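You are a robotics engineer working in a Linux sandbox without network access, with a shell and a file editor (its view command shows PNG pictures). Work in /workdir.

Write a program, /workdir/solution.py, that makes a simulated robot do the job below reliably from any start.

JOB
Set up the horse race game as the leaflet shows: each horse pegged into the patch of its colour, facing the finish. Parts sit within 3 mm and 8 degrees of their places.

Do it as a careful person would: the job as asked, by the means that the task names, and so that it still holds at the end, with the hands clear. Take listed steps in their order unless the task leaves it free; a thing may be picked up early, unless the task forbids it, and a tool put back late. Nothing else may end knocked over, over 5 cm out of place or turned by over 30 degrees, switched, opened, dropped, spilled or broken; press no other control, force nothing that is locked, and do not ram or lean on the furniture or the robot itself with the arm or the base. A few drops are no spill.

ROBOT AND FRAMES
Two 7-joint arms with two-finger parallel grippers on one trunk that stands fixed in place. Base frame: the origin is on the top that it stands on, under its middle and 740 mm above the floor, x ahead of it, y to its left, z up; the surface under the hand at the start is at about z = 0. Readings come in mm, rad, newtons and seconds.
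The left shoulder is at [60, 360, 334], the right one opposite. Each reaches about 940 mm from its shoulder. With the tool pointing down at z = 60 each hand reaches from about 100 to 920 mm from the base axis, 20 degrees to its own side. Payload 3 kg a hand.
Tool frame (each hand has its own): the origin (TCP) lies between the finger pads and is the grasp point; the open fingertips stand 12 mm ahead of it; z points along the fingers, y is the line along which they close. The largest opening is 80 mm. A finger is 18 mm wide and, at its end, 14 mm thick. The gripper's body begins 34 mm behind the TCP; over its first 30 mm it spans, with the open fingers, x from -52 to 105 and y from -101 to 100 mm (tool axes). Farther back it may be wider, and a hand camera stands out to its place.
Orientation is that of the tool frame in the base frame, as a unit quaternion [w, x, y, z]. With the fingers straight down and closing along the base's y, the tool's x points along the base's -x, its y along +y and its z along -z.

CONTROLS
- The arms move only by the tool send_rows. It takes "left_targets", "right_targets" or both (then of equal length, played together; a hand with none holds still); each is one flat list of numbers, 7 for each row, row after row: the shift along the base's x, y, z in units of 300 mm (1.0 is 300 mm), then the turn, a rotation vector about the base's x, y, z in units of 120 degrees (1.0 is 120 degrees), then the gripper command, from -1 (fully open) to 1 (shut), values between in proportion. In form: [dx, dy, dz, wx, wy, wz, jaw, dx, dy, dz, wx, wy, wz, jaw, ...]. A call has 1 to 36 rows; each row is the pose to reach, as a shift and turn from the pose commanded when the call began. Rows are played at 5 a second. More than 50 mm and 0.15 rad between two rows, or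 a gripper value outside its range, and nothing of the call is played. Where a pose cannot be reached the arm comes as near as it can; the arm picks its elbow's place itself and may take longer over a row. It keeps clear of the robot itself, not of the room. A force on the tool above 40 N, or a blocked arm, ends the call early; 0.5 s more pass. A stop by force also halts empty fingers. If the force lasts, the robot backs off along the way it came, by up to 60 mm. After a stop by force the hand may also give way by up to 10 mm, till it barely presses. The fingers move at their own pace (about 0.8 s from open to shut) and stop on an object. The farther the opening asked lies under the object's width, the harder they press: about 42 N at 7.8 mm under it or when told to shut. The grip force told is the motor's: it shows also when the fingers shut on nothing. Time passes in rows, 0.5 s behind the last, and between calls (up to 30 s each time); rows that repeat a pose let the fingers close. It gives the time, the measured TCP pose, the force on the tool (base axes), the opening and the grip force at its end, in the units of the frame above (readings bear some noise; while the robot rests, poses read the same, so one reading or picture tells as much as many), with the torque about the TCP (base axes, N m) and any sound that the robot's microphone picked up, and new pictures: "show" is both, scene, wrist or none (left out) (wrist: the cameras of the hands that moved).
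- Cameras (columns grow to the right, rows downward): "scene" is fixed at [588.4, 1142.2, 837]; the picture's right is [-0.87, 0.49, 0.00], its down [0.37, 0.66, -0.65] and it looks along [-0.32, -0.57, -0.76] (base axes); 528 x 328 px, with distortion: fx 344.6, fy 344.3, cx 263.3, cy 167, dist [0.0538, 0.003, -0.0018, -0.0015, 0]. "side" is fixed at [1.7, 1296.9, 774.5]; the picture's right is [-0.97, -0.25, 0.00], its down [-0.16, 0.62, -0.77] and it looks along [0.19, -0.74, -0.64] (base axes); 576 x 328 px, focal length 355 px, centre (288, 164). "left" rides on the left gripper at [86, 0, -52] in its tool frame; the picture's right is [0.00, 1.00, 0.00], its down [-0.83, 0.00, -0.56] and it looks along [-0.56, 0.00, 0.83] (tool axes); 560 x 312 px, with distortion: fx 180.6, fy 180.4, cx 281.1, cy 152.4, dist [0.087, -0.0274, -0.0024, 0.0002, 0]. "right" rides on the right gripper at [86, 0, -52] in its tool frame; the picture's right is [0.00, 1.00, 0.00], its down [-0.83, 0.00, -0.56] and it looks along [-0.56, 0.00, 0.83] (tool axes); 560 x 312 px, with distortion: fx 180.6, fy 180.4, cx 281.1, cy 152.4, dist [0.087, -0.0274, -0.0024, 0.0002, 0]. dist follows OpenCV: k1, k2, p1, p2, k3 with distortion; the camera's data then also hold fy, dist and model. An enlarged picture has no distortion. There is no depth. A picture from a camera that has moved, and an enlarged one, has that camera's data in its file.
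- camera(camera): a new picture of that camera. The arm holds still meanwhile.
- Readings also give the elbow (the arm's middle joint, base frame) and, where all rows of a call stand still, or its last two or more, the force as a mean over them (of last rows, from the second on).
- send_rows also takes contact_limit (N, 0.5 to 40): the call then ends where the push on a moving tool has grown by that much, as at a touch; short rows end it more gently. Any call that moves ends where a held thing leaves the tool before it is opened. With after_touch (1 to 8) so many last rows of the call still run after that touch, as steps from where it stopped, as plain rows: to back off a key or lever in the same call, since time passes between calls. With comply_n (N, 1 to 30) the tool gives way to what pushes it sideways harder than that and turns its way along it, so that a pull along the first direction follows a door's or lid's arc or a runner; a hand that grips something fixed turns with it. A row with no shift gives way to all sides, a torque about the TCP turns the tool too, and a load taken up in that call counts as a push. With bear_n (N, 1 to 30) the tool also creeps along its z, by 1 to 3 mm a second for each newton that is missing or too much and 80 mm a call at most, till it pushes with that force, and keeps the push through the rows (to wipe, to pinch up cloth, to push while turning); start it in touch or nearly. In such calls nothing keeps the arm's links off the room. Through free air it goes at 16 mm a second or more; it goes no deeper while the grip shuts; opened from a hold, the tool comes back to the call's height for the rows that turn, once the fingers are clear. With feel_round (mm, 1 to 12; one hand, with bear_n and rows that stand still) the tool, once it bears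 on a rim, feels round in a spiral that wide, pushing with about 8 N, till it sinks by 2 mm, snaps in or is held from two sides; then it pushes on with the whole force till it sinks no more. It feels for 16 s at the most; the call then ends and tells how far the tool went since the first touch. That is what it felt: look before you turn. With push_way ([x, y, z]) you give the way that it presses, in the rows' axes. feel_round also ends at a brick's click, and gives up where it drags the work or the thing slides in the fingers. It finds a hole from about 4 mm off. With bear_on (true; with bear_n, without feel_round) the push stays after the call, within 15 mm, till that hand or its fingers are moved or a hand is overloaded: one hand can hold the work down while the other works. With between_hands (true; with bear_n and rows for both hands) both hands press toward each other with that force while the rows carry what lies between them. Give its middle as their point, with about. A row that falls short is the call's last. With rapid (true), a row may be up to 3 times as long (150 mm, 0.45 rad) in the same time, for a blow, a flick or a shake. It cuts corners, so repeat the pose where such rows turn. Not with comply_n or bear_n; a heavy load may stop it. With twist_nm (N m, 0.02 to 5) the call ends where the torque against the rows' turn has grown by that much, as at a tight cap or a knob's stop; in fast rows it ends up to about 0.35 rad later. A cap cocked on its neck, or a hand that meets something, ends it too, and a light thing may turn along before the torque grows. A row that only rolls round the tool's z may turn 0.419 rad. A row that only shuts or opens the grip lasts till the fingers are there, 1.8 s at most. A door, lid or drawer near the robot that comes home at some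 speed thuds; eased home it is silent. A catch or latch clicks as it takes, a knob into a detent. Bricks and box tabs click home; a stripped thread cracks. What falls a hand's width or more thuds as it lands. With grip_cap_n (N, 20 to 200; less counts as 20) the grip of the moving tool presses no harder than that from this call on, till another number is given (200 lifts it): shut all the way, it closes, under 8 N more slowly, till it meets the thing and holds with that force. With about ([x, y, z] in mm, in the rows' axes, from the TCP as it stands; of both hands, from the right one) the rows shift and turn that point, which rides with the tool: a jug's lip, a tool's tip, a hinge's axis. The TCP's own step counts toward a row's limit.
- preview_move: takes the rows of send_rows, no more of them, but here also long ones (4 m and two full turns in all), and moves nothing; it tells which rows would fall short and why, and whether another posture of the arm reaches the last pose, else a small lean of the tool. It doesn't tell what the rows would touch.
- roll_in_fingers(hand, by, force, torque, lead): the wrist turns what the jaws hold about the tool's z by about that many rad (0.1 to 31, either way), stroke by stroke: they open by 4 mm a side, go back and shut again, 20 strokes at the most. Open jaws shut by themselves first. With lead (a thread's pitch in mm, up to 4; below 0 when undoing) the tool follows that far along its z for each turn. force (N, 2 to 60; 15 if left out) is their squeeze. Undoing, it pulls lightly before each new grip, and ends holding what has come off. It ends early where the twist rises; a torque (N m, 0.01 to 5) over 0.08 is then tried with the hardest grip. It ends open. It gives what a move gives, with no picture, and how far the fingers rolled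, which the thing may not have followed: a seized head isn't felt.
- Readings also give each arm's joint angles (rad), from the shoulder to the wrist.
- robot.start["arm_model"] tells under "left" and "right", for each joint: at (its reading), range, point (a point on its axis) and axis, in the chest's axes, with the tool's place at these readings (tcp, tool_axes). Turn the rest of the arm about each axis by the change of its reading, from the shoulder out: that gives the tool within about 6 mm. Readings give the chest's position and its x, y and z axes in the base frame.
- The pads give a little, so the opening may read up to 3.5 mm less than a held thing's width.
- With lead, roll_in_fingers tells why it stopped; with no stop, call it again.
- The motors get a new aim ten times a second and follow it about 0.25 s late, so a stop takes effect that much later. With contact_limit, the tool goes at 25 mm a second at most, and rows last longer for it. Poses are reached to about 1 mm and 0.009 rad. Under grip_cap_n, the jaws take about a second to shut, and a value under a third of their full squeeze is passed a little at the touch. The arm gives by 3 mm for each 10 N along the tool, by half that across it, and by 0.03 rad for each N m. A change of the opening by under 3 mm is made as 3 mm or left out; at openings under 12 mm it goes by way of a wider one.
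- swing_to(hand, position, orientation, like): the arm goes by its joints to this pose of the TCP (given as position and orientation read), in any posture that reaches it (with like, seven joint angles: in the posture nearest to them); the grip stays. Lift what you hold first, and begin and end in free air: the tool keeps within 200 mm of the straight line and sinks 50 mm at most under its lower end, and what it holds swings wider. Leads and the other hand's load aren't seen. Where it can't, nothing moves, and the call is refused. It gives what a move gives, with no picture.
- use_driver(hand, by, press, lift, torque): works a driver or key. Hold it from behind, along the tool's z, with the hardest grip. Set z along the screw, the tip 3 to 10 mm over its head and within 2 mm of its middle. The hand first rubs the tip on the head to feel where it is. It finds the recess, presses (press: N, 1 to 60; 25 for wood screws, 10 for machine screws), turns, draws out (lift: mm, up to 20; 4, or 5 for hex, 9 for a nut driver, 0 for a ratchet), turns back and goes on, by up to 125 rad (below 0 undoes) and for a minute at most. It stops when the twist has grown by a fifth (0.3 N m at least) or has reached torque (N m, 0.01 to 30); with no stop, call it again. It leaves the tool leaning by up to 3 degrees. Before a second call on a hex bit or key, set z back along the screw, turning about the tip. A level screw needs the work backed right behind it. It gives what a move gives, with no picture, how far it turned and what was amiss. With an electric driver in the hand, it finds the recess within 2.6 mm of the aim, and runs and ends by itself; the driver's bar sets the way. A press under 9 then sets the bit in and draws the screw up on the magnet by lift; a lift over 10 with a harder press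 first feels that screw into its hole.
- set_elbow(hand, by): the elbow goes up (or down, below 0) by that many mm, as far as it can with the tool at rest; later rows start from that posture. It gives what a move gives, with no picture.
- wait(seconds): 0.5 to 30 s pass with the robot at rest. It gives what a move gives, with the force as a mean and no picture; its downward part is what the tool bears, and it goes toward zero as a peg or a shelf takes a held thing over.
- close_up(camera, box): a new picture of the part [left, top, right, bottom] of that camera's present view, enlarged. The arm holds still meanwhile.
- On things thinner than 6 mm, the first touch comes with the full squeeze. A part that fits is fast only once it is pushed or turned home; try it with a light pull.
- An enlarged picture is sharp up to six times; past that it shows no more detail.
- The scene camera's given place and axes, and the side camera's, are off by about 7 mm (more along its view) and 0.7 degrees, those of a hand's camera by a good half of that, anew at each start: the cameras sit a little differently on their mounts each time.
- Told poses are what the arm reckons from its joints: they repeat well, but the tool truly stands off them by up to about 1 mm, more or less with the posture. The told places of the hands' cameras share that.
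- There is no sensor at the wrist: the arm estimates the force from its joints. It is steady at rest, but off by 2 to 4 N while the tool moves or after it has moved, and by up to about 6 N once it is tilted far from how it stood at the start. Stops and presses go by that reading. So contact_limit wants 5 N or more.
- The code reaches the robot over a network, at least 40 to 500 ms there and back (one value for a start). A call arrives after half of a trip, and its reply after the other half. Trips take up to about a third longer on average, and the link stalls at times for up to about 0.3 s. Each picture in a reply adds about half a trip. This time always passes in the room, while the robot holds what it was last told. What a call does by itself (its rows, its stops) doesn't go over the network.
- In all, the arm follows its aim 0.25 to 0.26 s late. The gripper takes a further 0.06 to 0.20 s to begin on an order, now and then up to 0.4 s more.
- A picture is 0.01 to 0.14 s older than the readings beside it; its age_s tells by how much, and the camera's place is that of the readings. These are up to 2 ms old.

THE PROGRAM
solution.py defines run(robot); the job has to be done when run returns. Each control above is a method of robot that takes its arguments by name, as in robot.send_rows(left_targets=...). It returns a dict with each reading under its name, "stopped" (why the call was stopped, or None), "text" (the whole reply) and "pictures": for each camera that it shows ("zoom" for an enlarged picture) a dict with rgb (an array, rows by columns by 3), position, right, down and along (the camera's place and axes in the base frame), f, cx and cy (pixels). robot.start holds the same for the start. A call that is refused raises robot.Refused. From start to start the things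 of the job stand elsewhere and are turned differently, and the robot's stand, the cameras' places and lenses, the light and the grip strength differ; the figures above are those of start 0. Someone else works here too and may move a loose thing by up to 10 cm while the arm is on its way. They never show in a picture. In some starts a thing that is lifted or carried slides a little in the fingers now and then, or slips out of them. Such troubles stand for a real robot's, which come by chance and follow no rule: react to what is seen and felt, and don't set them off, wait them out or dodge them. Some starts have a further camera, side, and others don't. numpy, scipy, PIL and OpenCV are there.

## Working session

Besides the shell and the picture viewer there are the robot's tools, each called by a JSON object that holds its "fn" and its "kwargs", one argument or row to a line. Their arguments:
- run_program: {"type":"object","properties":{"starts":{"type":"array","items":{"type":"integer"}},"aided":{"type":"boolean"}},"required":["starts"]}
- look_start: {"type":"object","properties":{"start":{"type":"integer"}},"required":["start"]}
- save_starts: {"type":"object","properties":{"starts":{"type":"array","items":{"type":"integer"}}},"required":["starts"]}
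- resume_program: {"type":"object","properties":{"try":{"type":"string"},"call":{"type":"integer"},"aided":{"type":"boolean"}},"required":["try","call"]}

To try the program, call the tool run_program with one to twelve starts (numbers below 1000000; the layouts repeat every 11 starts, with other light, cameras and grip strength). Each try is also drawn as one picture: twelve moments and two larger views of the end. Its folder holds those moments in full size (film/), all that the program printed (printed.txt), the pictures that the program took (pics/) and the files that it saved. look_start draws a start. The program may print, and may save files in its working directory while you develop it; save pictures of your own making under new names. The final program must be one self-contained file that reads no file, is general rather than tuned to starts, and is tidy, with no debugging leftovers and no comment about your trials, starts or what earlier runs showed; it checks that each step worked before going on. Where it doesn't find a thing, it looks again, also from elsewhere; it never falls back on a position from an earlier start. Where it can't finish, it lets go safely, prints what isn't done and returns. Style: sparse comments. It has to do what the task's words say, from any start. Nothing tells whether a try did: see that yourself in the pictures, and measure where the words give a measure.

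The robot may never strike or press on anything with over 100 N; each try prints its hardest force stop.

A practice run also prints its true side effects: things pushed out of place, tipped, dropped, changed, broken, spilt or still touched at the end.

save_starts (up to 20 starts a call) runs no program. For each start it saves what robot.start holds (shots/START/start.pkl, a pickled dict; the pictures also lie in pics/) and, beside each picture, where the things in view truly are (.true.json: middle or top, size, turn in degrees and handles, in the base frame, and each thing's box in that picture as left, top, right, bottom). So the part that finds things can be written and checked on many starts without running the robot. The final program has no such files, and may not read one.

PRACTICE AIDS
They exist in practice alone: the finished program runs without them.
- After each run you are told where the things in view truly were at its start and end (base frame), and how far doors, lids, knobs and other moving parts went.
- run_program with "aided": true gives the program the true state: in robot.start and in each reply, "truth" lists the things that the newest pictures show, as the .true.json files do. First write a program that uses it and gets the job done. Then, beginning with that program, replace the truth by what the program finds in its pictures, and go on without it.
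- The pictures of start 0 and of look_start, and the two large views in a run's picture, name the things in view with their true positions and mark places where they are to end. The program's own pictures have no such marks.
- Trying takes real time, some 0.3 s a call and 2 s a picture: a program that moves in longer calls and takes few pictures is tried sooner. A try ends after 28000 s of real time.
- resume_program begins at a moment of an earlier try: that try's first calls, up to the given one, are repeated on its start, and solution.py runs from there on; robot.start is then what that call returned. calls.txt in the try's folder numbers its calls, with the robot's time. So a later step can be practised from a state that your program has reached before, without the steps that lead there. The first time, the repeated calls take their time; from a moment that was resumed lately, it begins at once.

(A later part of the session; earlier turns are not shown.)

```bash
cd /workdir; cat src/j_job.py
```

```text
# ---------------------------------------------------------------- handling the parts

TOUCH, MOST_SHOVES = 8, 8
STAGES = (6, 11) + (len(SLOTS),) * 4
HELD_FAST, HELD_LOOSELY = (1, .6, 1, .8, .5, .8), (5, .6, 5, .8, 8, .8)


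def inspect(arm, part):
    """Fits a resting part to a new picture, in each pose that it was thought to have: the picture, and its pose or None.

    Less will do for a part that was doubted and then found again.
    """
    shape, finds = part.shape, [Find(max(BORNE_OUT - .12 * part.is_sure, .52 - .08 * part.doubts), None)]
    view = arm.look(shape.corners(part.T, 18))
    for guess in [part.T] + part.rivals:
        T, support = refine(shape, guess, [view], on_level(shape, guess, .6), blockers=arm.cell.obstructions(part))
        if shape.offset(T, guess) < 8:
            finds.append(Find(support - .03 * (guess is not part.T), T))
    part.rivals = []
    return view, ranked(finds)[0].T


def gauge(arm, view, pressed=False):
    """Measures how the held part lies between the fingers, which counts as changed only where that fits clearly better.

    A part that was just pressed down may have turned about the pads, but hardly slid along them.
    """
    part, blockers = arm.load, arm.cell.obstructions(arm.load)

    def fit(slack, x=0, z=0, pitch=0):
        start = view.tool @ shift(x, 0, z) @ turn("y", pitch) @ arm.grasp
        T, support = refine(part.shape, start, [view], slack, view.tool, blockers=blockers)
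        return support, inv(view.tool) @ T

    support, hold = fit(HELD_FAST)
    if pressed:
        fits = [fit(HELD_FAST, pitch=pitch) for pitch in (-9, -6, -3, 3, 6, 9)]
    else:
        fits = [fit(HELD_LOOSELY, *slip) for slip in [np.zeros(3), *np.diag([4, 4, 7]), *-np.diag([4, 4, 7])]]
    if support < BORNE_OUT + .1 * (not pressed):
        fits += [fit(HELD_LOOSELY, *slip) for slip in lattice((0, -9, 9), (0, -9, 9, 18), (0, -14, 14, -28, 28))]
    better, slid = max(fits, key=lambda pair: pair[0])
    if better > max(support + .06, BORNE_OUT):
        arm.take(part, slid)
    elif support > BORNE_OUT:
        arm.hold = hold
    part.T, arm.is_gauged = arm.T @ arm.hold, max(support, better) > BORNE_OUT
    return max(support, better)


def close_on(arm, hold):
    """Shuts the fingers; True if what they have is as wide as meant."""
    opening = arm.opening
    arm.grip(0)
    if abs(arm.width - hold.width) < 4.5:
        return True
    arm.grip(opening)
    return False


def pick(cell, part, station):
    arm = station.arm
    arm.other.park()
    arm.grip(station.opening)
    arm.approach(station.q, up=RISE)
    view, seen = inspect(arm, part)
    if seen is None:
        part.doubts += 1
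        if part.doubts > 2:
            arm.barred.append(station.q)
        return hunt(cell, part, [view])
    if part.shape.offset(seen, part.T) > 8:
        part.T = seen
        return
    target = seen @ inv(part.T) @ station.T @ inv(view.tool) @ arm.T
    across = (station.T if part.shape.is_round else part.T @ inv(station.hold.T))[:3, 1]
    way_in = shift(*22 * unit(Z_AXIS - across[2] * across))
    touched = arm.slide(shift(z=RISE - 30) @ way_in @ target, way_in @ target, target, contact_limit=TOUCH)
    if touched and arm.T[2, 3] > target[2, 3] + 2:
        arm.rise(1.5)
    short = max(0, arm.T[2, 3] - target[2, 3])
    if short > 7 or not close_on(arm, station.hold):
        arm.rise(RISE)
        arm.barred.append(station.q)
        part.known = False
        raise Halt(f"the {part.name} was missed")
    arm.take(part, inv(shift(z=short) @ target) @ target @ station.hold.T)
    for margin in (12, 40, 40):
        arm.rise(RISE)
        support = gauge(arm, arm.look(part.shape.corners(part.T, margin)))
        if (support > BORNE_OUT or margin > 12) and apply(part.T, part.shape.hull)[:, 2].min() > 20:
            break


def hand_over(part, meeting):
    giver, taker = meeting.giver, meeting.taker
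    taker.park()
    taker.grip(meeting.hold.width + 14)
    giver.approach(meeting.giving)
    taker.approach(meeting.taking, back=BACK_OFF)
    planned = giver.hold
    gauge(giver, giver.look(part.shape.corners(part.T, 12)))
    if part.shape.offset(planned, giver.hold) > 5:
        return
    view = taker.look(part.shape.corners(part.T, 15))
    seen, support = refine(part.shape, part.T, [view], (2, 2, 2, .6, .6, .6), giver.T)
    target = (seen if support > BORNE_OUT else part.T) @ inv(planned) @ meeting.T @ inv(view.tool) @ taker.T
    taker.slide(target @ shift(z=8 - BACK_OFF), target, contact_limit=TOUCH)
    if np.linalg.norm((taker.T - target)[:3, 3]) > 3.5 or not close_on(taker, meeting.hold):
        taker.slide(taker.T @ shift(z=-BACK_OFF), contact_limit=2 * TOUCH)
        taker.barred.append(meeting.taking)
        raise Halt(f"the {part.name} was not handed over")
    giver.load = None
    taker.take(part, inv(meeting.T) @ planned)
    giver.grip(giver.width + 11)
    giver.slide(giver.T @ shift(z=-BACK_OFF), contact_limit=2 * TOUCH)
    giver.park()
    gauge(taker, taker.look(part.shape.corners(part.T, 12)))


def aim(arm, seat):
    """The tool pose that brings the held part to a pose on the board, by one picture of both."""
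    cell, part = arm.cell, arm.load
    view = arm.look(np.vstack([part.shape.corners(part.T, 6), part.shape.corners(cell.board.T @ seat, 30)]))
    gauge(arm, view)
    blockers = cell.part_solids()
    board, support = refine(BOARD, cell.board.T, [view], (5, 5, 1, .15, .15, 2), blockers=blockers, most=900)
    if support < BORNE_OUT or np.linalg.norm(((board - cell.board.T) @ seat)[:3, 3]) > BOARD_DRIFT:
        arm.rise(RISE)
        find_board(cell)
        raise Halt("the board was not where it had been")
    cell.move_floor(cell.board, levelled(board, cell.board.T[2, 3]))
    return board @ seat @ inv(arm.hold) @ inv(view.tool) @ arm.T


def height_over(arm, target):
    """How far the higher end of the held part is from being down."""
    ends = apply(arm.hold, arm.load.shape.corners())
    return (apply(arm.T, ends) - apply(target, ends))[:, 2].max()


def insert(arm, target, seat):
    """Lowers the held part onto its place, feeling for the holes if it stands on their rims; True once it is down."""
    part, hold = arm.load, arm.hold
    arm.slide(shift(z=PEG + 3) @ target, shift(z=-4) @ target, step=4, contact_limit=6)
    landed = height_over(arm, target)
    if arm.is_gauged and 3 < landed < PEG + 8:
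        arm.feel_down()
    if not -8 < height_over(arm, target) < max(6, landed - PEG + 2):
        return False
    view = arm.look(part.shape.corners(part.T, 12))
    seen, support = refine(part.shape, seat, [view], SEAT_SLACK, seat, blockers=arm.cell.obstructions(part))
    is_seen_down = support > max(BORNE_OUT, gauge(arm, view, pressed=True) - .05) and part.shape.offset(seen, seat) < 3.5
    return is_seen_down or part.shape.offset(hold, arm.hold) < 5


def push_home(arm, closing):
    """Turns a fence that stands ajar about its one peg, between loosened fingers, till the other peg drops in."""
    arm.load = None
    arm.grip(19)
    home = closing @ arm.T
    arm.slide(shift(*6 * unit((home - arm.T)[:3, 3])) @ home, step=2, contact_limit=6)
    arm.slide(home, step=3)


def release(arm, opening):
    arm.load = None
    arm.grip(opening)
    arm.rise(RISE)


def confirm_seat(arm, part, seat):
    """Checks that a part just let go is down, from right above and, if that leaves a doubt, from other sides."""
    cell, view = arm.cell, arm.look(part.shape.corners(seat, 18))
    part.T = seat
    part.known = check_seat(cell, part, seat, [view])
    if not cell.is_seated(part):
        hunt(cell, part)
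    if not cell.is_seated(part):
        raise Halt(f"the {part.name} is not down")


def place(cell, part, slot, station):
    arm = station.arm
    seat = inv(cell.board.T) @ station.T @ station.hold.T
    arm.other.park()
    arm.approach(station.q, up=RISE)
    target = aim(arm, seat)
    for _ in range(3):
        if part.shape.offset(station.hold.T, arm.hold) > 5:
            return arm.rise(max(0, target[2, 3] + RISE - arm.T[2, 3]))
        arm.slide(shift(z=max(0, PEG + 5 - height_over(arm, target))) @ arm.T, shift(z=PEG + 9) @ target, contact_limit=2 * TOUCH)
        target = aim(arm, seat)
        if insert(arm, target, cell.board.T @ slot):
            if station.closing is not EYE:
                push_home(arm, station.closing)
            release(arm, station.opening + 6 * (station.closing is not EYE))
            return confirm_seat(arm, part, cell.board.T @ slot)
    arm.rise(RISE)
    arm.barred.append(station.q)
    raise Halt(f"the {part.name} did not go in")


def set_aside(cell, arm):
    """Lays the held part down on a free spot of the table, if it can in a way in which it rests."""
    part, things, opening = arm.load, cell.solids(arm.load), min(80, arm.width + 14)
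    spots, rng = table_spots(cell), np.random.default_rng(len(arm.barred))
    spots = spots[clearance(cell.leaflet.solids() + KEEP_OFF, spots, 100) > 70]
    hanging = shift(z=2 + arm.outline()[:, 2].max()) @ DOWNWARD @ arm.hold
    for rests in (resting_poses(part.shape, [0]), [hanging]):
        poses = np.array([shift(x, y) @ turn("z", rng.uniform(0, 360)) @ rng.choice(rests) @ rng.choice(part.shape.symmetries)
                          for x, y, _ in rng.choice(spots, 3000)])
        tools = poses @ inv(arm.hold)
        free = (tools[:, 2, 2] < -.4) & (clearance(things[1:], apply(poses, part.shape.hull)).min(1) > 20)
        tools = tools[free & (clearance(things, apply(tools, hand_points(opening, fine=False))).min(1) > 1)][:200]
        q, cost = arm.free_postures(tools, shift(z=RISE) @ tools, things, arm.other.berth(arm.other.rest))
        if np.isfinite(cost).any():
            arm.other.park()
            arm.approach(q[cost.argmin()], up=RISE)
            return put_down(arm)
    raise Halt(f"there is no room to lay down the {part.name}")


def put_down(arm):
    """Lowers the held part till it bears on something, and lets go."""
    part = arm.load
    arm.slide(shift(z=-apply(part.T, part.shape.hull)[:, 2].min() - 5) @ arm.T, contact_limit=6)
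    part.known = False
    release(arm, min(80, arm.width + 14))


def shove(cell, part, station):
    """Moves a part along with the shut fingers, set behind it or bearing lightly on its top."""
    arm, way = station.arm, unit(station.closing[:3, 3])
    arm.other.park()
    arm.grip(0)
    arm.approach(station.q, up=RISE)
    view, seen = inspect(arm, part)
    if seen is None and (part.doubts < 2 or not part.is_sure):
        part.doubts += 1
        part.not_at += [part.centre] * (not part.is_sure)
        return hunt(cell, part, [view])
    if seen is not None and part.shape.offset(seen, part.T) > 8:
        part.T = seen
        return
    moved, on_top = np.zeros(3) if seen is None else apply(seen, part.shape.centre) - part.centre, station.hold is ON_TOP
    moved = moved - 4 * Z_AXIS if on_top else (moved @ way) * way
    start, part.known = shift(*moved) @ station.T @ inv(view.tool) @ arm.T, False
    if not arm.slide(shift(z=30) @ start, shift(z=10) @ start, contact_limit=TOUCH):
        arm.slide(start, step=2, contact_limit=6)
    if arm.T[2, 3] < start[2, 3] + (9 if on_top else 2.5):
        start = shift(z=-2 * on_top) @ arm.T
        arm.slide(start, station.closing @ start, contact_limit=TOUCH + 10 * on_top)
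        part.T = shift(*(arm.T - start)[:2, 3]) @ part.T
        if not on_top:
            arm.slide(shift(*-4 * way) @ arm.T)
    arm.rise(RISE)
    if arm.T[2, 3] < start[2, 3] + RISE / 2:
        arm.slide(shift(z=RISE) @ start, contact_limit=TOUCH)


# ---------------------------------------------------------------- the job

def choose(cell, parts, goal):
    """That one of the parts that is easiest to bring to the goal, and the way; those on or right by the board come first."""
    strays = [part for part in parts if clearance(cell.board.solids(), part.centre, 50) < 40 and part.shoves < MOST_SHOVES]
    best = None
    for part in sorted(strays or parts, key=lambda part: np.linalg.norm(part.centre - goal[:3, 3])):
        if best is None or best[0] > HANDOVER_COST + 2:
            way = *plan(cell, part, goal), part
            best = min(best or way, way, key=lambda way: way[0])
    return best[2], best[1]


def make_room(cell, part, goal):
    """Moves a part that has no way to its goal, or one that is in the way there, to where it is easier to handle."""
    blocked = not leavings(cell, part, goal, holds_of(part.shape), cell.arms, 2)
    spot = goal[:3, 3] if blocked else part.centre
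    gaps = {other: clearance(other.solids(), spot, 200) for other in cell.loose()}
    gaps.update({other: 45 for other in hindrance(cell, part, goal, spot)})
    near = [other for other in gaps if gaps[other] < 110 and other.shoves < MOST_SHOVES]
    for other in sorted(near, key=lambda other: gaps[other] + 30 * other.shoves):
        other.shoves += 1
        for station in takings(cell, other, holds_of(other.shape), 2)[:1]:
            pick(cell, other, station)
            return set_aside(cell, station.arm) if station.arm.load else None
        station = None if cell.is_seated(other) else shoving(cell, other)
        if station:
            return shove(cell, other, station)
    part.known = False
    raise Stuck(f"there is no way to bring the {part.name} to its place")


def advance(cell, name, slot):
    """Takes the next step towards having a part in this slot."""
    for part in cell.parts:
        if part.T is not None and not part.known:
            attempt(hunt, cell, part)
            return
    parts, goal = [part for part in cell.parts if part.name == name and not cell.is_seated(part)], cell.board.T @ slot
    if any(arm.load not in parts + [None] for arm in cell.arms):
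        return empty_hands(cell)
    if name == "beam" and "post" in dict(cell.unfilled()):
        raise Stuck("the posts are not up")
    if not any(part.known for part in parts):
        return hunt(cell, parts[0])
    part, steps = choose(cell, [part for part in parts if cell.holder(part)] or [part for part in parts if part.known], goal)
    if not steps and cell.holder(part):
        set_aside(cell, cell.holder(part))
    elif not steps:
        make_room(cell, part, goal)
    elif not cell.holder(part):
        pick(cell, part, steps[0])
    elif len(steps) > 2:
        hand_over(part, steps[1])
    else:
        place(cell, part, slot, steps[1])


def attempt(step, *arguments):
    """Takes a step, and gives the trouble that ended it, if any."""
    try:
        step(*arguments)
    except Exception as trouble:
        print("Setback:", trouble)
        return trouble
    return None


def empty_hands(cell):
    for arm in cell.arms:
        for _ in range(3):
            if arm.load:
                attempt(set_aside, cell, arm)
        if arm.load:
            attempt(put_down, arm)


def fill(cell, name, slot):
    """Works at a slot till it is filled or too much has gone wrong, starting afresh with empty hands now and then."""
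    for _ in range(3):
        for arm in cell.arms:
            arm.barred.clear()
        setbacks = []
        for _ in range(24):
            if not cell.is_filled(name, slot) and len(setbacks) < 4 and not any(isinstance(trouble, Stuck) for trouble in setbacks):
                setbacks += filter(None, [attempt(advance, cell, name, slot)])
        empty_hands(cell)
        if Lost in map(type, setbacks):
            return


def review(cell):
    """Checks the board and each part on it from above, and from other sides what is left in doubt."""
    slots, views = {part: inv(cell.board.T) @ part.T for part in cell.parts if cell.is_seated(part)}, []
    for _ in range(3):
        for view in tour(cell, np.array([part.centre for part in slots]), views) if slots else ():
            confirm_board(cell, view)
            views.append(view)
        for part, slot in slots.items():
            part.known = check_seat(cell, part, cell.board.T @ slot, views)
        slots = {part: slot for part, slot in slots.items() if not cell.is_seated(part)}


def set_up(cell, slots):
    """Fills these slots in their order and checks them, at once where something was heard to fall."""
    for count, step in enumerate(slots):
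        fill(cell, *step)
        if cell.heard_fall:
            cell.heard_fall = False
            attempt(review, cell)
            for earlier in slots[:count + 1]:
                fill(cell, *earlier)
    attempt(review, cell)


def run(robot):
    cell = Cell(robot)
    if any(attempt(get_ready, cell) is None for _ in range(2)):
        for count in STAGES:
            if cell.unfilled():
                set_up(cell, SLOTS[:count])
    for arm in cell.arms:
        attempt(arm.park)
    undone = ", ".join(name for name, _ in cell.unfilled())
    print(f"Not set up: {undone}" if undone else "The game is set up.")
```

```bash
cd /workdir; cat src/b2_models.py src/g_finding.py src/d2_matching.py
```

```text
PATCHES = {"yellow": (-132, 18), "blue": (-68, 54), "red": (-132, 90),
           "black": (-68, -90), "orange": (-132, -54), "purple": (-68, -18)}
BOARD_HEIGHT, BLOCK_HEIGHT, PEG, POST_HEIGHT = 22, 20, 10, 76
HORSE_OUTLINE = [
    (-28.7, 29.8), (-31, 27.9), (-24.9, 24.7), (-18, 25.9), (-17.6, 22.8), (-19.7, 18.9), (-24.3, 17.3),
    (-30.4, 11.9), (-28.6, 9.9), (-23.3, 14), (-18.1, 14.8), (-14.4, 16.5), (-14.8, 14), (-18.4, 11.8), (-21.4, 6),
    (-18.4, 6), (-16.2, 9.7), (-10.6, 12.3), (-7.4, 17.8), (-2, 16.6), (4.9, 16.7), (9.2, 13.4), (12.1, 11),
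    (7.3, 7.7), (8.2, 6), (10.4, 6), (16.2, 10.4), (13.2, 15.9), (18.8, 15.4), (28.6, 9.2), (29.8, 11.6),
    (19.7, 19), (14.4, 20.4), (15, 24.1), (18.1, 29.1), (21.1, 29.1), (25.6, 25.3), (29.3, 24.7), (31, 27.2),
    (27.6, 32.2), (24.2, 35.9), (23.4, 40), (21.2, 37.2), (16.2, 37.9), (17.3, 35.9), (11.6, 35.9), (13.1, 34.1),
    (7.5, 32.4), (4.4, 29.1), (-3.2, 27.7), (-10.4, 29.7), (-15.6, 29.1), (-19.2, 31), (-24.3, 31.6), (-29.7, 35.8)]


def peg(x=0.0):
    return lathe([(0, -PEG), (1.5, -PEG), (3, 1.5 - PEG), (3, 0), (0, 0)], "wood", x)


def horse_shape():
    label = [(-6, 17), (6, 17), (6, 27), (-6, 27)]
    marks = [stroke((a[0], 5 * s, a[1]), (b[0], 5 * s, b[1]), s * Y_AXIS, 0, 1.6)
             for s in (1, -1) for a, b in zip(label, label[1:] + label[:1])]

    def paint(X, normals, colours):
        colours[(np.abs(normals[:, 1]) > .5) & (np.abs(X[:, 0]) < 6.5) & (np.abs(X[:, 2] - 22) < 5.5)] = ""

    boxes = [Box((-31, -5, 9), (31, 5, 36)), Box((12, -5, 36), (26, 5, 40)), Box((-25, -6.5, 0), (25, 6.5, 9)),
             Box((-19, -3, -PEG), (19, 3, 0))]
    pieces = [prism(HORSE_OUTLINE, 5, "own"), slab(-25, 25, 0, 6, 6.5, "wood", .8), peg(-16), peg(16)]
    return Shape(pieces, [(0, 0, 360), (93, 0, 360), (-93, 0, 360), (180, 4.5, 360)], marks, paint, boxes)


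def fence_shape():
    posts = [slab(x - 5, x + 5, 0, 30, 5, "own", .8, 2) for x in (-48, 0, 48)]
    rails = [slab(-56, 56, z, z + 7, 4, "own", .8, 2) for z in (8.5, 21.5)]
    boxes = [Box((-56, -5, 8), (56, 5, 30))] + [Box((x - 5, -5, z), (x + 5, 5, 8)) for x, z in ((-48, -PEG), (0, 0), (48, -PEG))]
    return Shape(posts + rails + [peg(-48), peg(48)], [(0, 0, 180), (90, 0, 360), (180, 0, 180)], boxes=boxes, turns=2)


def cup_shape():
    profile = [(0, 0), (11, 0), (11, 4.5), (4, 7), (4, 15), (11, 22), (13, 40), (11.5, 40), (9.7, 23), (0, 19)]
    boxes = [Box((-12, -12, 18), (12, 12, 40)), Box((-10, -10, 0), (10, 10, 6)), Box((-3, -3, -PEG), (3, 3, 18))]
    return Shape([lathe(profile, "own"), peg()], [(0, 0, 0), (87, 0, 360), (180, 0, 0)], boxes=boxes, turns=ROUND)


def post_shape():
    bands, top = np.linspace(14.6, 70.6, 6), POST_HEIGHT
    shaft = lathe([(0, 0), (9, 0), (9, 4), (7, 6), (7, top), (0, top)], "white")
    tip = lathe([(0, top), (3, top), (3, top + 8.5), (1.5, top + PEG), (0, top + PEG)], "wood")

    def paint(X, normals, colours):
        colours[np.searchsorted(bands, X[:, 2]) % 2 == 1] = "own"

    boxes = [Box((-7, -7, 0), (7, 7, top)), Box((-3, -3, -PEG), (3, 3, top + PEG))]
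    marks = [ring(z * Z_AXIS, 7, 24, upright=True) for z in bands]
    return Shape([shaft, tip, peg()], [(0, 0, 0), (91.6, 0, 360)], marks, paint, boxes, turns=ROUND)


def beam_shape():
    def paint(X, normals, colours):
        colours[(np.abs(normals[:, 1]) > .5) & (np.abs(X[:, 0]) < 64)] = ""

    return Shape([slab(-134, 134, 0, 26, 8, "own", 1.2, 2)], [(0, 0, 180), (90, 0, 180)], paint=paint, convex=True, turns=2)


def block_shape(length, width):
    return Shape([slab(-length / 2, length / 2, -BLOCK_HEIGHT, 0, width / 2, "own", 1.5, 4)], [(0, 0, 180)], convex=True, turns=2)


def leaflet_shape():
    """The lowest strip of the sheet with its two pictures; the boxes take in the whole stand."""
    lean = turn("y", -62)
    outline = apply(lean, np.array([(0, 0, -3), (100, 0, -3), (100, 0, 0), (0, 0, 0.)]))[:, ::2]
    pictures = [[(16, -56), (84, -56), (84, -146), (16, -146)], [(15, 130), (56, 152), (73, 84), (43, 50)]]
    marks = [stroke(*apply(lean, np.c_[[a, b], [0, 0]]), lean[:3, 2])
             for corners in pictures for a, b in zip(corners, corners[1:] + corners[:1])]

    def paint(X, normals, colours):
        sheet = X @ lean[:3, :2]
        for corners in pictures:
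            colours[[cv2.pointPolygonTest(np.float32(corners), tuple(point), False) > 0 for point in sheet]] = "own"

    boxes = [Box((0, -210, -24), (300, 210, 0), lean), Box((0, -210, 0), (193, 210, 4)), Box((70, -210, 0), (193, 210, 125))]
    return Shape([prism(outline, 210, "", 0, 4)], [(0, 0, 40)], marks, paint, boxes, convex=True)


def board_shape():
    holes = ([(x, y) for x in range(-148, 77, 32) for y in range(-90, 91, 36)]
             + [(x, y) for x in (-152, -56, -24, 72, 116) for y in (-122, 122)] + [(158, 18)])
    marks = [ring(np.array([x, y, 0]), 3.6, 10) for x, y in holes]
    for y, s in itertools.product(range(-108, 109, 36), (1, -1)):
        marks.append(stroke((-175, y + .8 * s, 0), (102, y + .8 * s, 0), Z_AXIS, s, 6))
    for (x, y), s in itertools.product(PATCHES.values(), (1, -1)):
        marks.append(stroke((x - 24, y + 14 * s, 0), (x + 24, y + 14 * s, 0), Z_AXIS, 0, 4))
        marks.append(stroke((x + 28 * s, y - 10, 0), (x + 28 * s, y + 10, 0), Z_AXIS))
    marks += [stroke((x, -108, 0), (x, 108, 0), Z_AXIS, 0, 4) for x in (104, 116, 128)]
    marks += [stroke((104, y, 0), (128, y, 0), Z_AXIS, 0, 6) for y in range(-108, 109, 12)]

    def paint(X, normals, colours):
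        top = normals[:, 2] > .5
        colours[top] = "green"
        track = top & (X[:, 0] < 128) & (np.abs(X[:, 1]) < 108)
        chequer = np.where(((X[track, 0] - 104) // 12 + X[track, 1] // 12) % 2, "black", "white")
        colours[track] = np.where(X[track, 0] > 104, chequer, "own")
        for colour, centre in PATCHES.items():
            colours[top & (np.abs(X[:, :2] - centre) < (26, 12)).all(1)] = colour

    return Shape([slab(-180, 180, -BOARD_HEIGHT, 0, 136, "", 1.5, 4)], [(0, 0, 360)], marks, paint, convex=True)


BOARD, LEAFLET, BLOCKS = board_shape(), leaflet_shape(), (block_shape(175, 210), block_shape(130, 240))
HORSE, FENCE, CUP, POST, BEAM = horse_shape(), fence_shape(), cup_shape(), post_shape(), beam_shape()
PEG_REACH = {HORSE: 16, FENCE: 48, CUP: 0, POST: 0, BEAM: 122}

# The leaflet's steps: each part with its pose on the board, whose x points to the finish.
SLOTS = ([(f"{colour} horse", shift(*patch)) for colour, patch in PATCHES.items()]
         + [("fence", shift(x, y)) for y in (122, -122) for x in (-104, 24)] + [("cup", shift(158, 18))]
         + [("post", shift(116, y)) for y in (122, -122)] + [("beam", shift(116, 0, POST_HEIGHT - 1) @ turn("z", 90))])


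Find = namedtuple("Find", "score T")


def resting_poses(shape, floors):
    """The ways in which a shape may rest on floors at these heights, with its middle over the origin."""
    poses = []
    for roll, pitch, period in shape.stances:
        T = turn("x", roll) @ turn("y", pitch) @ shift(*-shape.centre)
        T = shift(z=-apply(T, shape.skin)[:, 2].min()) @ T
        heights = floors + [floor - PEG for floor in floors if floor and not roll and shape is not BEAM]
        count = max(1, round(period / min(15, 4.5 + 600 / shape.size)))
        poses += [shift(z=z) @ turn("z", period * (k / count - .5)) @ T for z in heights for k in range(count)]
    return poses


def telling(plans, shape, centre, count):
    """The plans that tell most about a place, with their weights."""
    pairs = sorted(((plan.worth(centre, shape.size / 3), plan) for plan in plans), key=lambda pair: -pair[0])
    used = [pair for pair in pairs[:count] if pair[0] > .3 * pairs[0][0]]
    return [(worth / sum(worth for worth, _ in used), plan) for worth, plan in used]


def is_borne(shape, T, floors):
    """Whether a thing at T rests on the table or on one of the floors, without being sunk into one."""
    X = apply(T, shape.hull)
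    gap = clearance(floors, X)
    return gap[shape.hull[:, 2] > -.5].min() > -3.5 and (X[:, 2].min() < 3 or gap[X[:, 2] < X[:, 2].min() + 1].min() < 1.5)


def rate(thing, T, used, reach):
    """The best place within reach of T over the level, by the thing's colours and outline."""
    step = used[0][1].step
    cells = int(reach / step)
    scores = sum(weight * np.tensordot([.5, 1.2], plan.scores(thing, T, cells), 1) for weight, plan in used)
    best = np.array(np.unravel_index(scores.argmax(), scores.shape))
    return Find(scores.max(), shift(*(best - cells) * step) @ T)


def ranked(finds):
    return sorted(finds, key=lambda find: -find.score)


def distinct(shape, finds, gap, count):
    """The best finds that lie this far from each other."""
    kept = []
    for find in ranked(finds):
        if len(kept) < count and all(shape.offset(find.T, other.T) > gap for other in kept):
            kept.append(find)
    return kept


def match(thing, plans, eye, spot, floors):
    """Poses at which the thing's colours fit round a spot seen from eye, the best first."""
    shape, centre = thing.shape, np.append(spot, PLAN_LEVEL)
    used, found = telling(plans, shape, centre, 2), []
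    heights = {round(box.centre[2] + box.extent[2]) for box in floors if box.distance(centre) < .6 * shape.size}
    for T in resting_poses(shape, [0] + sorted(heights)[-1:]) if used else ():
        rise = (apply(T, shape.centre)[2] - PLAN_LEVEL) / (eye[2] - PLAN_LEVEL)
        found.append(rate(thing, shift(*spot + (eye[:2] - spot) * rise) @ T, used, max(20, .2 * shape.size)))
    return [find for find in ranked(found)[:40] if not floors or is_borne(shape, find.T, floors)]


def headroom(shape, T, floors):
    """How far a thing at T can sink before it meets the table or a floor."""
    X = apply(T, shape.hull)
    tops = [(floor.distance(X * [1, 1, 0] + Z_AXIS) < 0) * 2 * floor.half[2] for floor in floors]
    return (X[:, 2] - np.max(tops + [0 * X[:, 2]], 0)).min()


def tumble(thing, centre, plans, floors):
    """Poses at any tilt at which the thing's colours fit round a place, as of one that fell and leans on something."""
    shape, rng = thing.shape, np.random.default_rng(0)
    used, middle = telling(plans, shape, centre, 3), shift(*-shape.centre)
    levers = np.linalg.norm(np.cross(np.eye(3), shape.hi - shape.lo), axis=1) / 2
    finds = []
    for R in Rotation.random(1200, random_state=rng).as_matrix() if used else ():
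        T, ray = pose(R, centre) @ middle, used[0][1].view.eye - centre
        if np.ptp(apply(T, shape.hull)[:, 2]) < 105:
            T = shift(*-headroom(shape, T, floors) * ray / ray[2]) @ T
            finds.append(rate(thing, T, used, max(20, .2 * shape.size)))
    for spread in (8, 6, 4, 3, 2, 1.5):
        finds = distinct(shape, finds, 1.5 * spread, 8)
        for T, jolt in itertools.product([find.T for find in finds], spread * rng.normal(size=(20, 4))):
            T = shift(z=.6 * jolt[3]) @ T @ inv(middle) @ twist(np.r_[0, 0, 0, jolt[:3] / levers]) @ middle
            finds.append(rate(thing, shift(z=max(0, -PEG - headroom(shape, T, floors))) @ T, used, 4 + 2 * spread))
    return distinct(shape, finds, 5, 6)


def judge(thing, T, plans, blockers, give=.02):
    """Fits the thing to the pictures from T on, and tells how well its edges and colours are borne out."""
    shape, edges, colours = thing.shape, 0, 0
    used = telling(plans, shape, apply(T, shape.centre), 3)
    spreads = [spread for spread in (6, 4, 2.5, 1.5, .8) if spread <= 1.5 * plans[0].step]
    T, _ = refine(shape, T, [plan.view for _, plan in used], on_level(shape, T, give), None, spreads, blockers, 250)
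    for weight, plan in used:
        own, support = refine(shape, T, [plan.view], (1, 1, .5, .5, .5, 1), None, (.7, .4), blockers, 300)
        edges += weight * support
        colours += weight * plan.scores(thing, own, 1)[0].max()
    return Find(edges + .5 * colours, own if len(used) == 1 else T)


def search(thing, plans, floors=(), blockers=(), spots=5):
    """Where the thing may be, the likeliest place first."""
    shape, tried, rough = thing.shape, [], []
    for plan in plans:
        plan.maps.pop(thing.colour, None)
    peaks = sorted(((*peak, plan.view.eye) for plan in plans for peak in plan.peaks(thing)), key=lambda peak: -peak[0])
    for strength, spot, eye in peaks:
        is_new = all(np.linalg.norm(spot - other) > max(16, .16 * shape.size) for other in tried)
        if len(tried) < spots and strength > .25 * peaks[0][0] and is_new:
            tried.append(spot)
            rough += match(thing, plans, eye, spot, floors)[:10]
    rough, corners, starts = ranked(rough), shape.corners(), []
    for score, T in rough:
        gaps = [np.abs(apply(T, corners) - apply(other, corners)).max() for other in starts]
        nearby = sum(np.linalg.norm(apply(T - other, shape.centre)) < 30 for other in starts)
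        if score > .45 * rough[0][0] and min(gaps, default=99) > 8 and nearby < 4:
            starts.append(T)
    return ranked(judge(thing, T, plans, blockers) for T in starts[:4 + spots])


# ---------------------------------------------------------------- finding things by their colours

# Hue and its tolerance in degrees, least and most saturation.
HUES = {"red": (1, 10, .38, 2), "orange": (21.5, 5.5, .56, 2), "wood": (33, 6, .27, .72), "yellow": (43.5, 6, .56, 2),
        "gold": (39, 10, .62, 2), "green": (128, 25, .2, 2), "blue": (222, 16, .33, 2), "purple": (273, 20, .22, 2)}
PLAN_LEVEL, UNSEEN = 20, .25


def ramp(value, start, end):
    return np.clip((value - start) / (end - start), 0, 1)


def disc(radius):
    return cv2.getStructuringElement(cv2.MORPH_ELLIPSE, (2 * int(max(1, round(radius))) + 1,) * 2)


def grain(image, scale):
    """Edges as a field of vectors at twice their angle, so that a dark and a light side count alike."""
    image = image.reshape(*image.shape[:2], -1)
    slope = (np.gradient(image, axis=0) + 1j * np.gradient(image, axis=1)) ** 2
    field = slope.mean(2) / (np.abs(slope).mean(2) + scale ** 2)
    return np.dstack([field.real, field.imag]).astype(np.float32)


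class Plan:
    """A picture laid flat on a level plane, as a map for each colour."""

    def __init__(self, view, lo, hi, step, blockers=(), known=()):
        self.view, self.lo, self.step, self.known, self.maps = view, np.array(lo, float), step, known, {}
        xs, ys = (np.arange(a, b, step) for a, b in zip(lo, hi))
        X = lattice(xs, ys, [PLAN_LEVEL]).reshape(len(xs), len(ys), 3)
        uv = view.project(X)
        self.rgb = view.sample(view.rgb, uv)
        self.hue, self.saturation, self.value = cv2.split(cv2.cvtColor(self.rgb, cv2.COLOR_RGB2HSV))
        ground = view.eye + (X[::2, ::2] - view.eye) * (view.eye[2] - 4) / (view.eye[2] - PLAN_LEVEL)
        self.seen = cv2.resize(view.shows(ground, blockers).astype(np.float32), self.hue.shape[::-1])
        self.grain = grain(view.sample(view.tone, uv), .07) * self.seen[..., None]

    def cells(self, X):
        eye = self.view.eye
        flat = eye + (X - eye) * ((eye[2] - PLAN_LEVEL) / np.maximum(eye[2] - X[..., 2:], 20))
        return np.rint((flat[..., :2] - self.lo) / self.step).astype(int)

    def likeness(self, colour):
        if colour in HUES:
            hue, tolerance, least, most = HUES[colour]
            off = (self.hue - hue + 180) % 360 - 180
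            return (np.exp(-np.abs(off / tolerance) ** 3 / 2) * ramp(self.saturation, least - .1, least + .1)
                    * ramp(self.saturation, most + .08, most - .08) * ramp(self.value, 15, 35))
        level = self.rgb[..., 1].clip(0, 255)
        ground = cv2.medianBlur(level.astype(np.uint8), int(75 / self.step) | 1)
        contrast = (level + 5) / (ground + 5.0)
        return (ramp(contrast, 1.12, 1.45) if colour == "white" else ramp(contrast, .72, .48)) * ramp(self.saturation, .38, .24)

    def map(self, colour):
        """How like the colour each cell is, leaving out what the known things account for."""
        if colour not in self.maps:
            taken = np.zeros(self.hue.shape, np.uint8)
            for thing in self.known:
                cells = self.cells(apply(thing.T, thing.shape.skin[thing.colours == colour]))
                cells = cells[((cells >= 0) & (cells < taken.shape)).all(1)]
                taken[cells[:, 0], cells[:, 1]] = 1
            taken = cv2.dilate(taken, disc(6 / self.step))
            self.maps[colour] = (self.likeness(colour) * (1 - taken) * self.seen).astype(np.float32)
        return self.maps[colour]

    def cut(self, image, corner, size):
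        offset = np.float32([[1, 0, -corner[1]], [0, 1, -corner[0]]])
        return cv2.warpAffine(image, offset, (int(size[1]), int(size[0])), flags=cv2.INTER_NEAREST)

    def scores(self, thing, T, reach):
        """How well the thing's colours and its outline fit, for each shift of T by up to reach cells."""
        shape, eye = thing.shape, apply(inv(T), self.view.eye)
        front = np.flatnonzero(shape.normals @ (eye - shape.centre) > 0)
        front = front[np.argsort(shape.skin[front] @ (eye - shape.centre))]
        cells, border = self.cells(apply(T, shape.skin[front])), 3
        corner = cells.min(0) - border
        cells, size = cells - corner, cells.max(0) - corner + border + 1
        nearest = np.full(size, -1)
        nearest[cells[:, 0], cells[:, 1]] = front
        body = cv2.morphologyEx((nearest >= 0).astype(np.float32), cv2.MORPH_CLOSE, disc(1))
        surround, palette = cv2.dilate(body, disc(border)) - body, thing.palette[nearest]
        weight = (nearest >= 0) * (palette >= 0) * (.25 + (shape.normals[nearest] @ T[2, :3]).clip(0))
        outline = grain(cv2.GaussianBlur(body, (3, 3), 0), .4)
        window = corner - reach, size + 2 * reach
        colours, unseen = 0, UNSEEN * (1 - self.cut(self.seen, *window))
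        for index, colour in enumerate(thing.shades):
            stencil = weight * (palette == index) / (weight.sum() + 1e-6) - (colour == thing.colour) * .6 * surround / surround.sum()
            colours += cv2.matchTemplate(self.cut(self.map(colour), *window) + unseen, stencil.astype(np.float32), cv2.TM_CCORR)
        edges = cv2.matchTemplate(self.cut(self.grain, *window), outline, cv2.TM_CCORR)
        return np.array([colours, edges / np.linalg.norm(outline, axis=2).sum()])

    def worth(self, centre, radius):
        """How much the picture tells of a place: the share that it shows, times its sharpness there."""
        cells = int(radius / self.step) + 1
        share = self.cut(self.seen, self.cells(centre) - cells, (2 * cells, 2 * cells)).mean()
        return share * min(2.5, self.view.f / np.linalg.norm(centre - self.view.eye))

    def peaks(self, thing):
        """Spots where the thing's colour stands out in a streak of about its size."""
        _, width, length = np.sort(thing.shape.hi - thing.shape.lo) / (2 * self.step)
        image = cv2.resize(self.map(thing.colour), None, fx=.5, fy=.5, interpolation=cv2.INTER_AREA)
        half, blur, best = int(max(.5 * length, 1.2 * width)) + 2, width / 6 + .5, 0
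        u, v = np.mgrid[-half:half + 1, -half:half + 1]
        for a in np.linspace(0, np.pi, int(4 + .6 * length / blur), endpoint=False):
            along, across = u * np.cos(a) + v * np.sin(a), v * np.cos(a) - u * np.sin(a)
            middle, flanks = (np.exp(-((np.abs(across) - aside) / blur) ** 2 / 2) * (np.abs(along) < .42 * length)
                              for aside in (0, .75 * width + 1.5))
            kernel = middle / middle.sum() - flanks / flanks.sum()
            best = np.maximum(best, cv2.filter2D(image, -1, kernel, borderType=cv2.BORDER_CONSTANT))
        cells = np.argwhere((best == cv2.dilate(best, np.ones((7, 7)))) & (best > .07))
        return [(best[tuple(cell)], self.lo + (2 * cell + .5) * self.step) for cell in cells]
```

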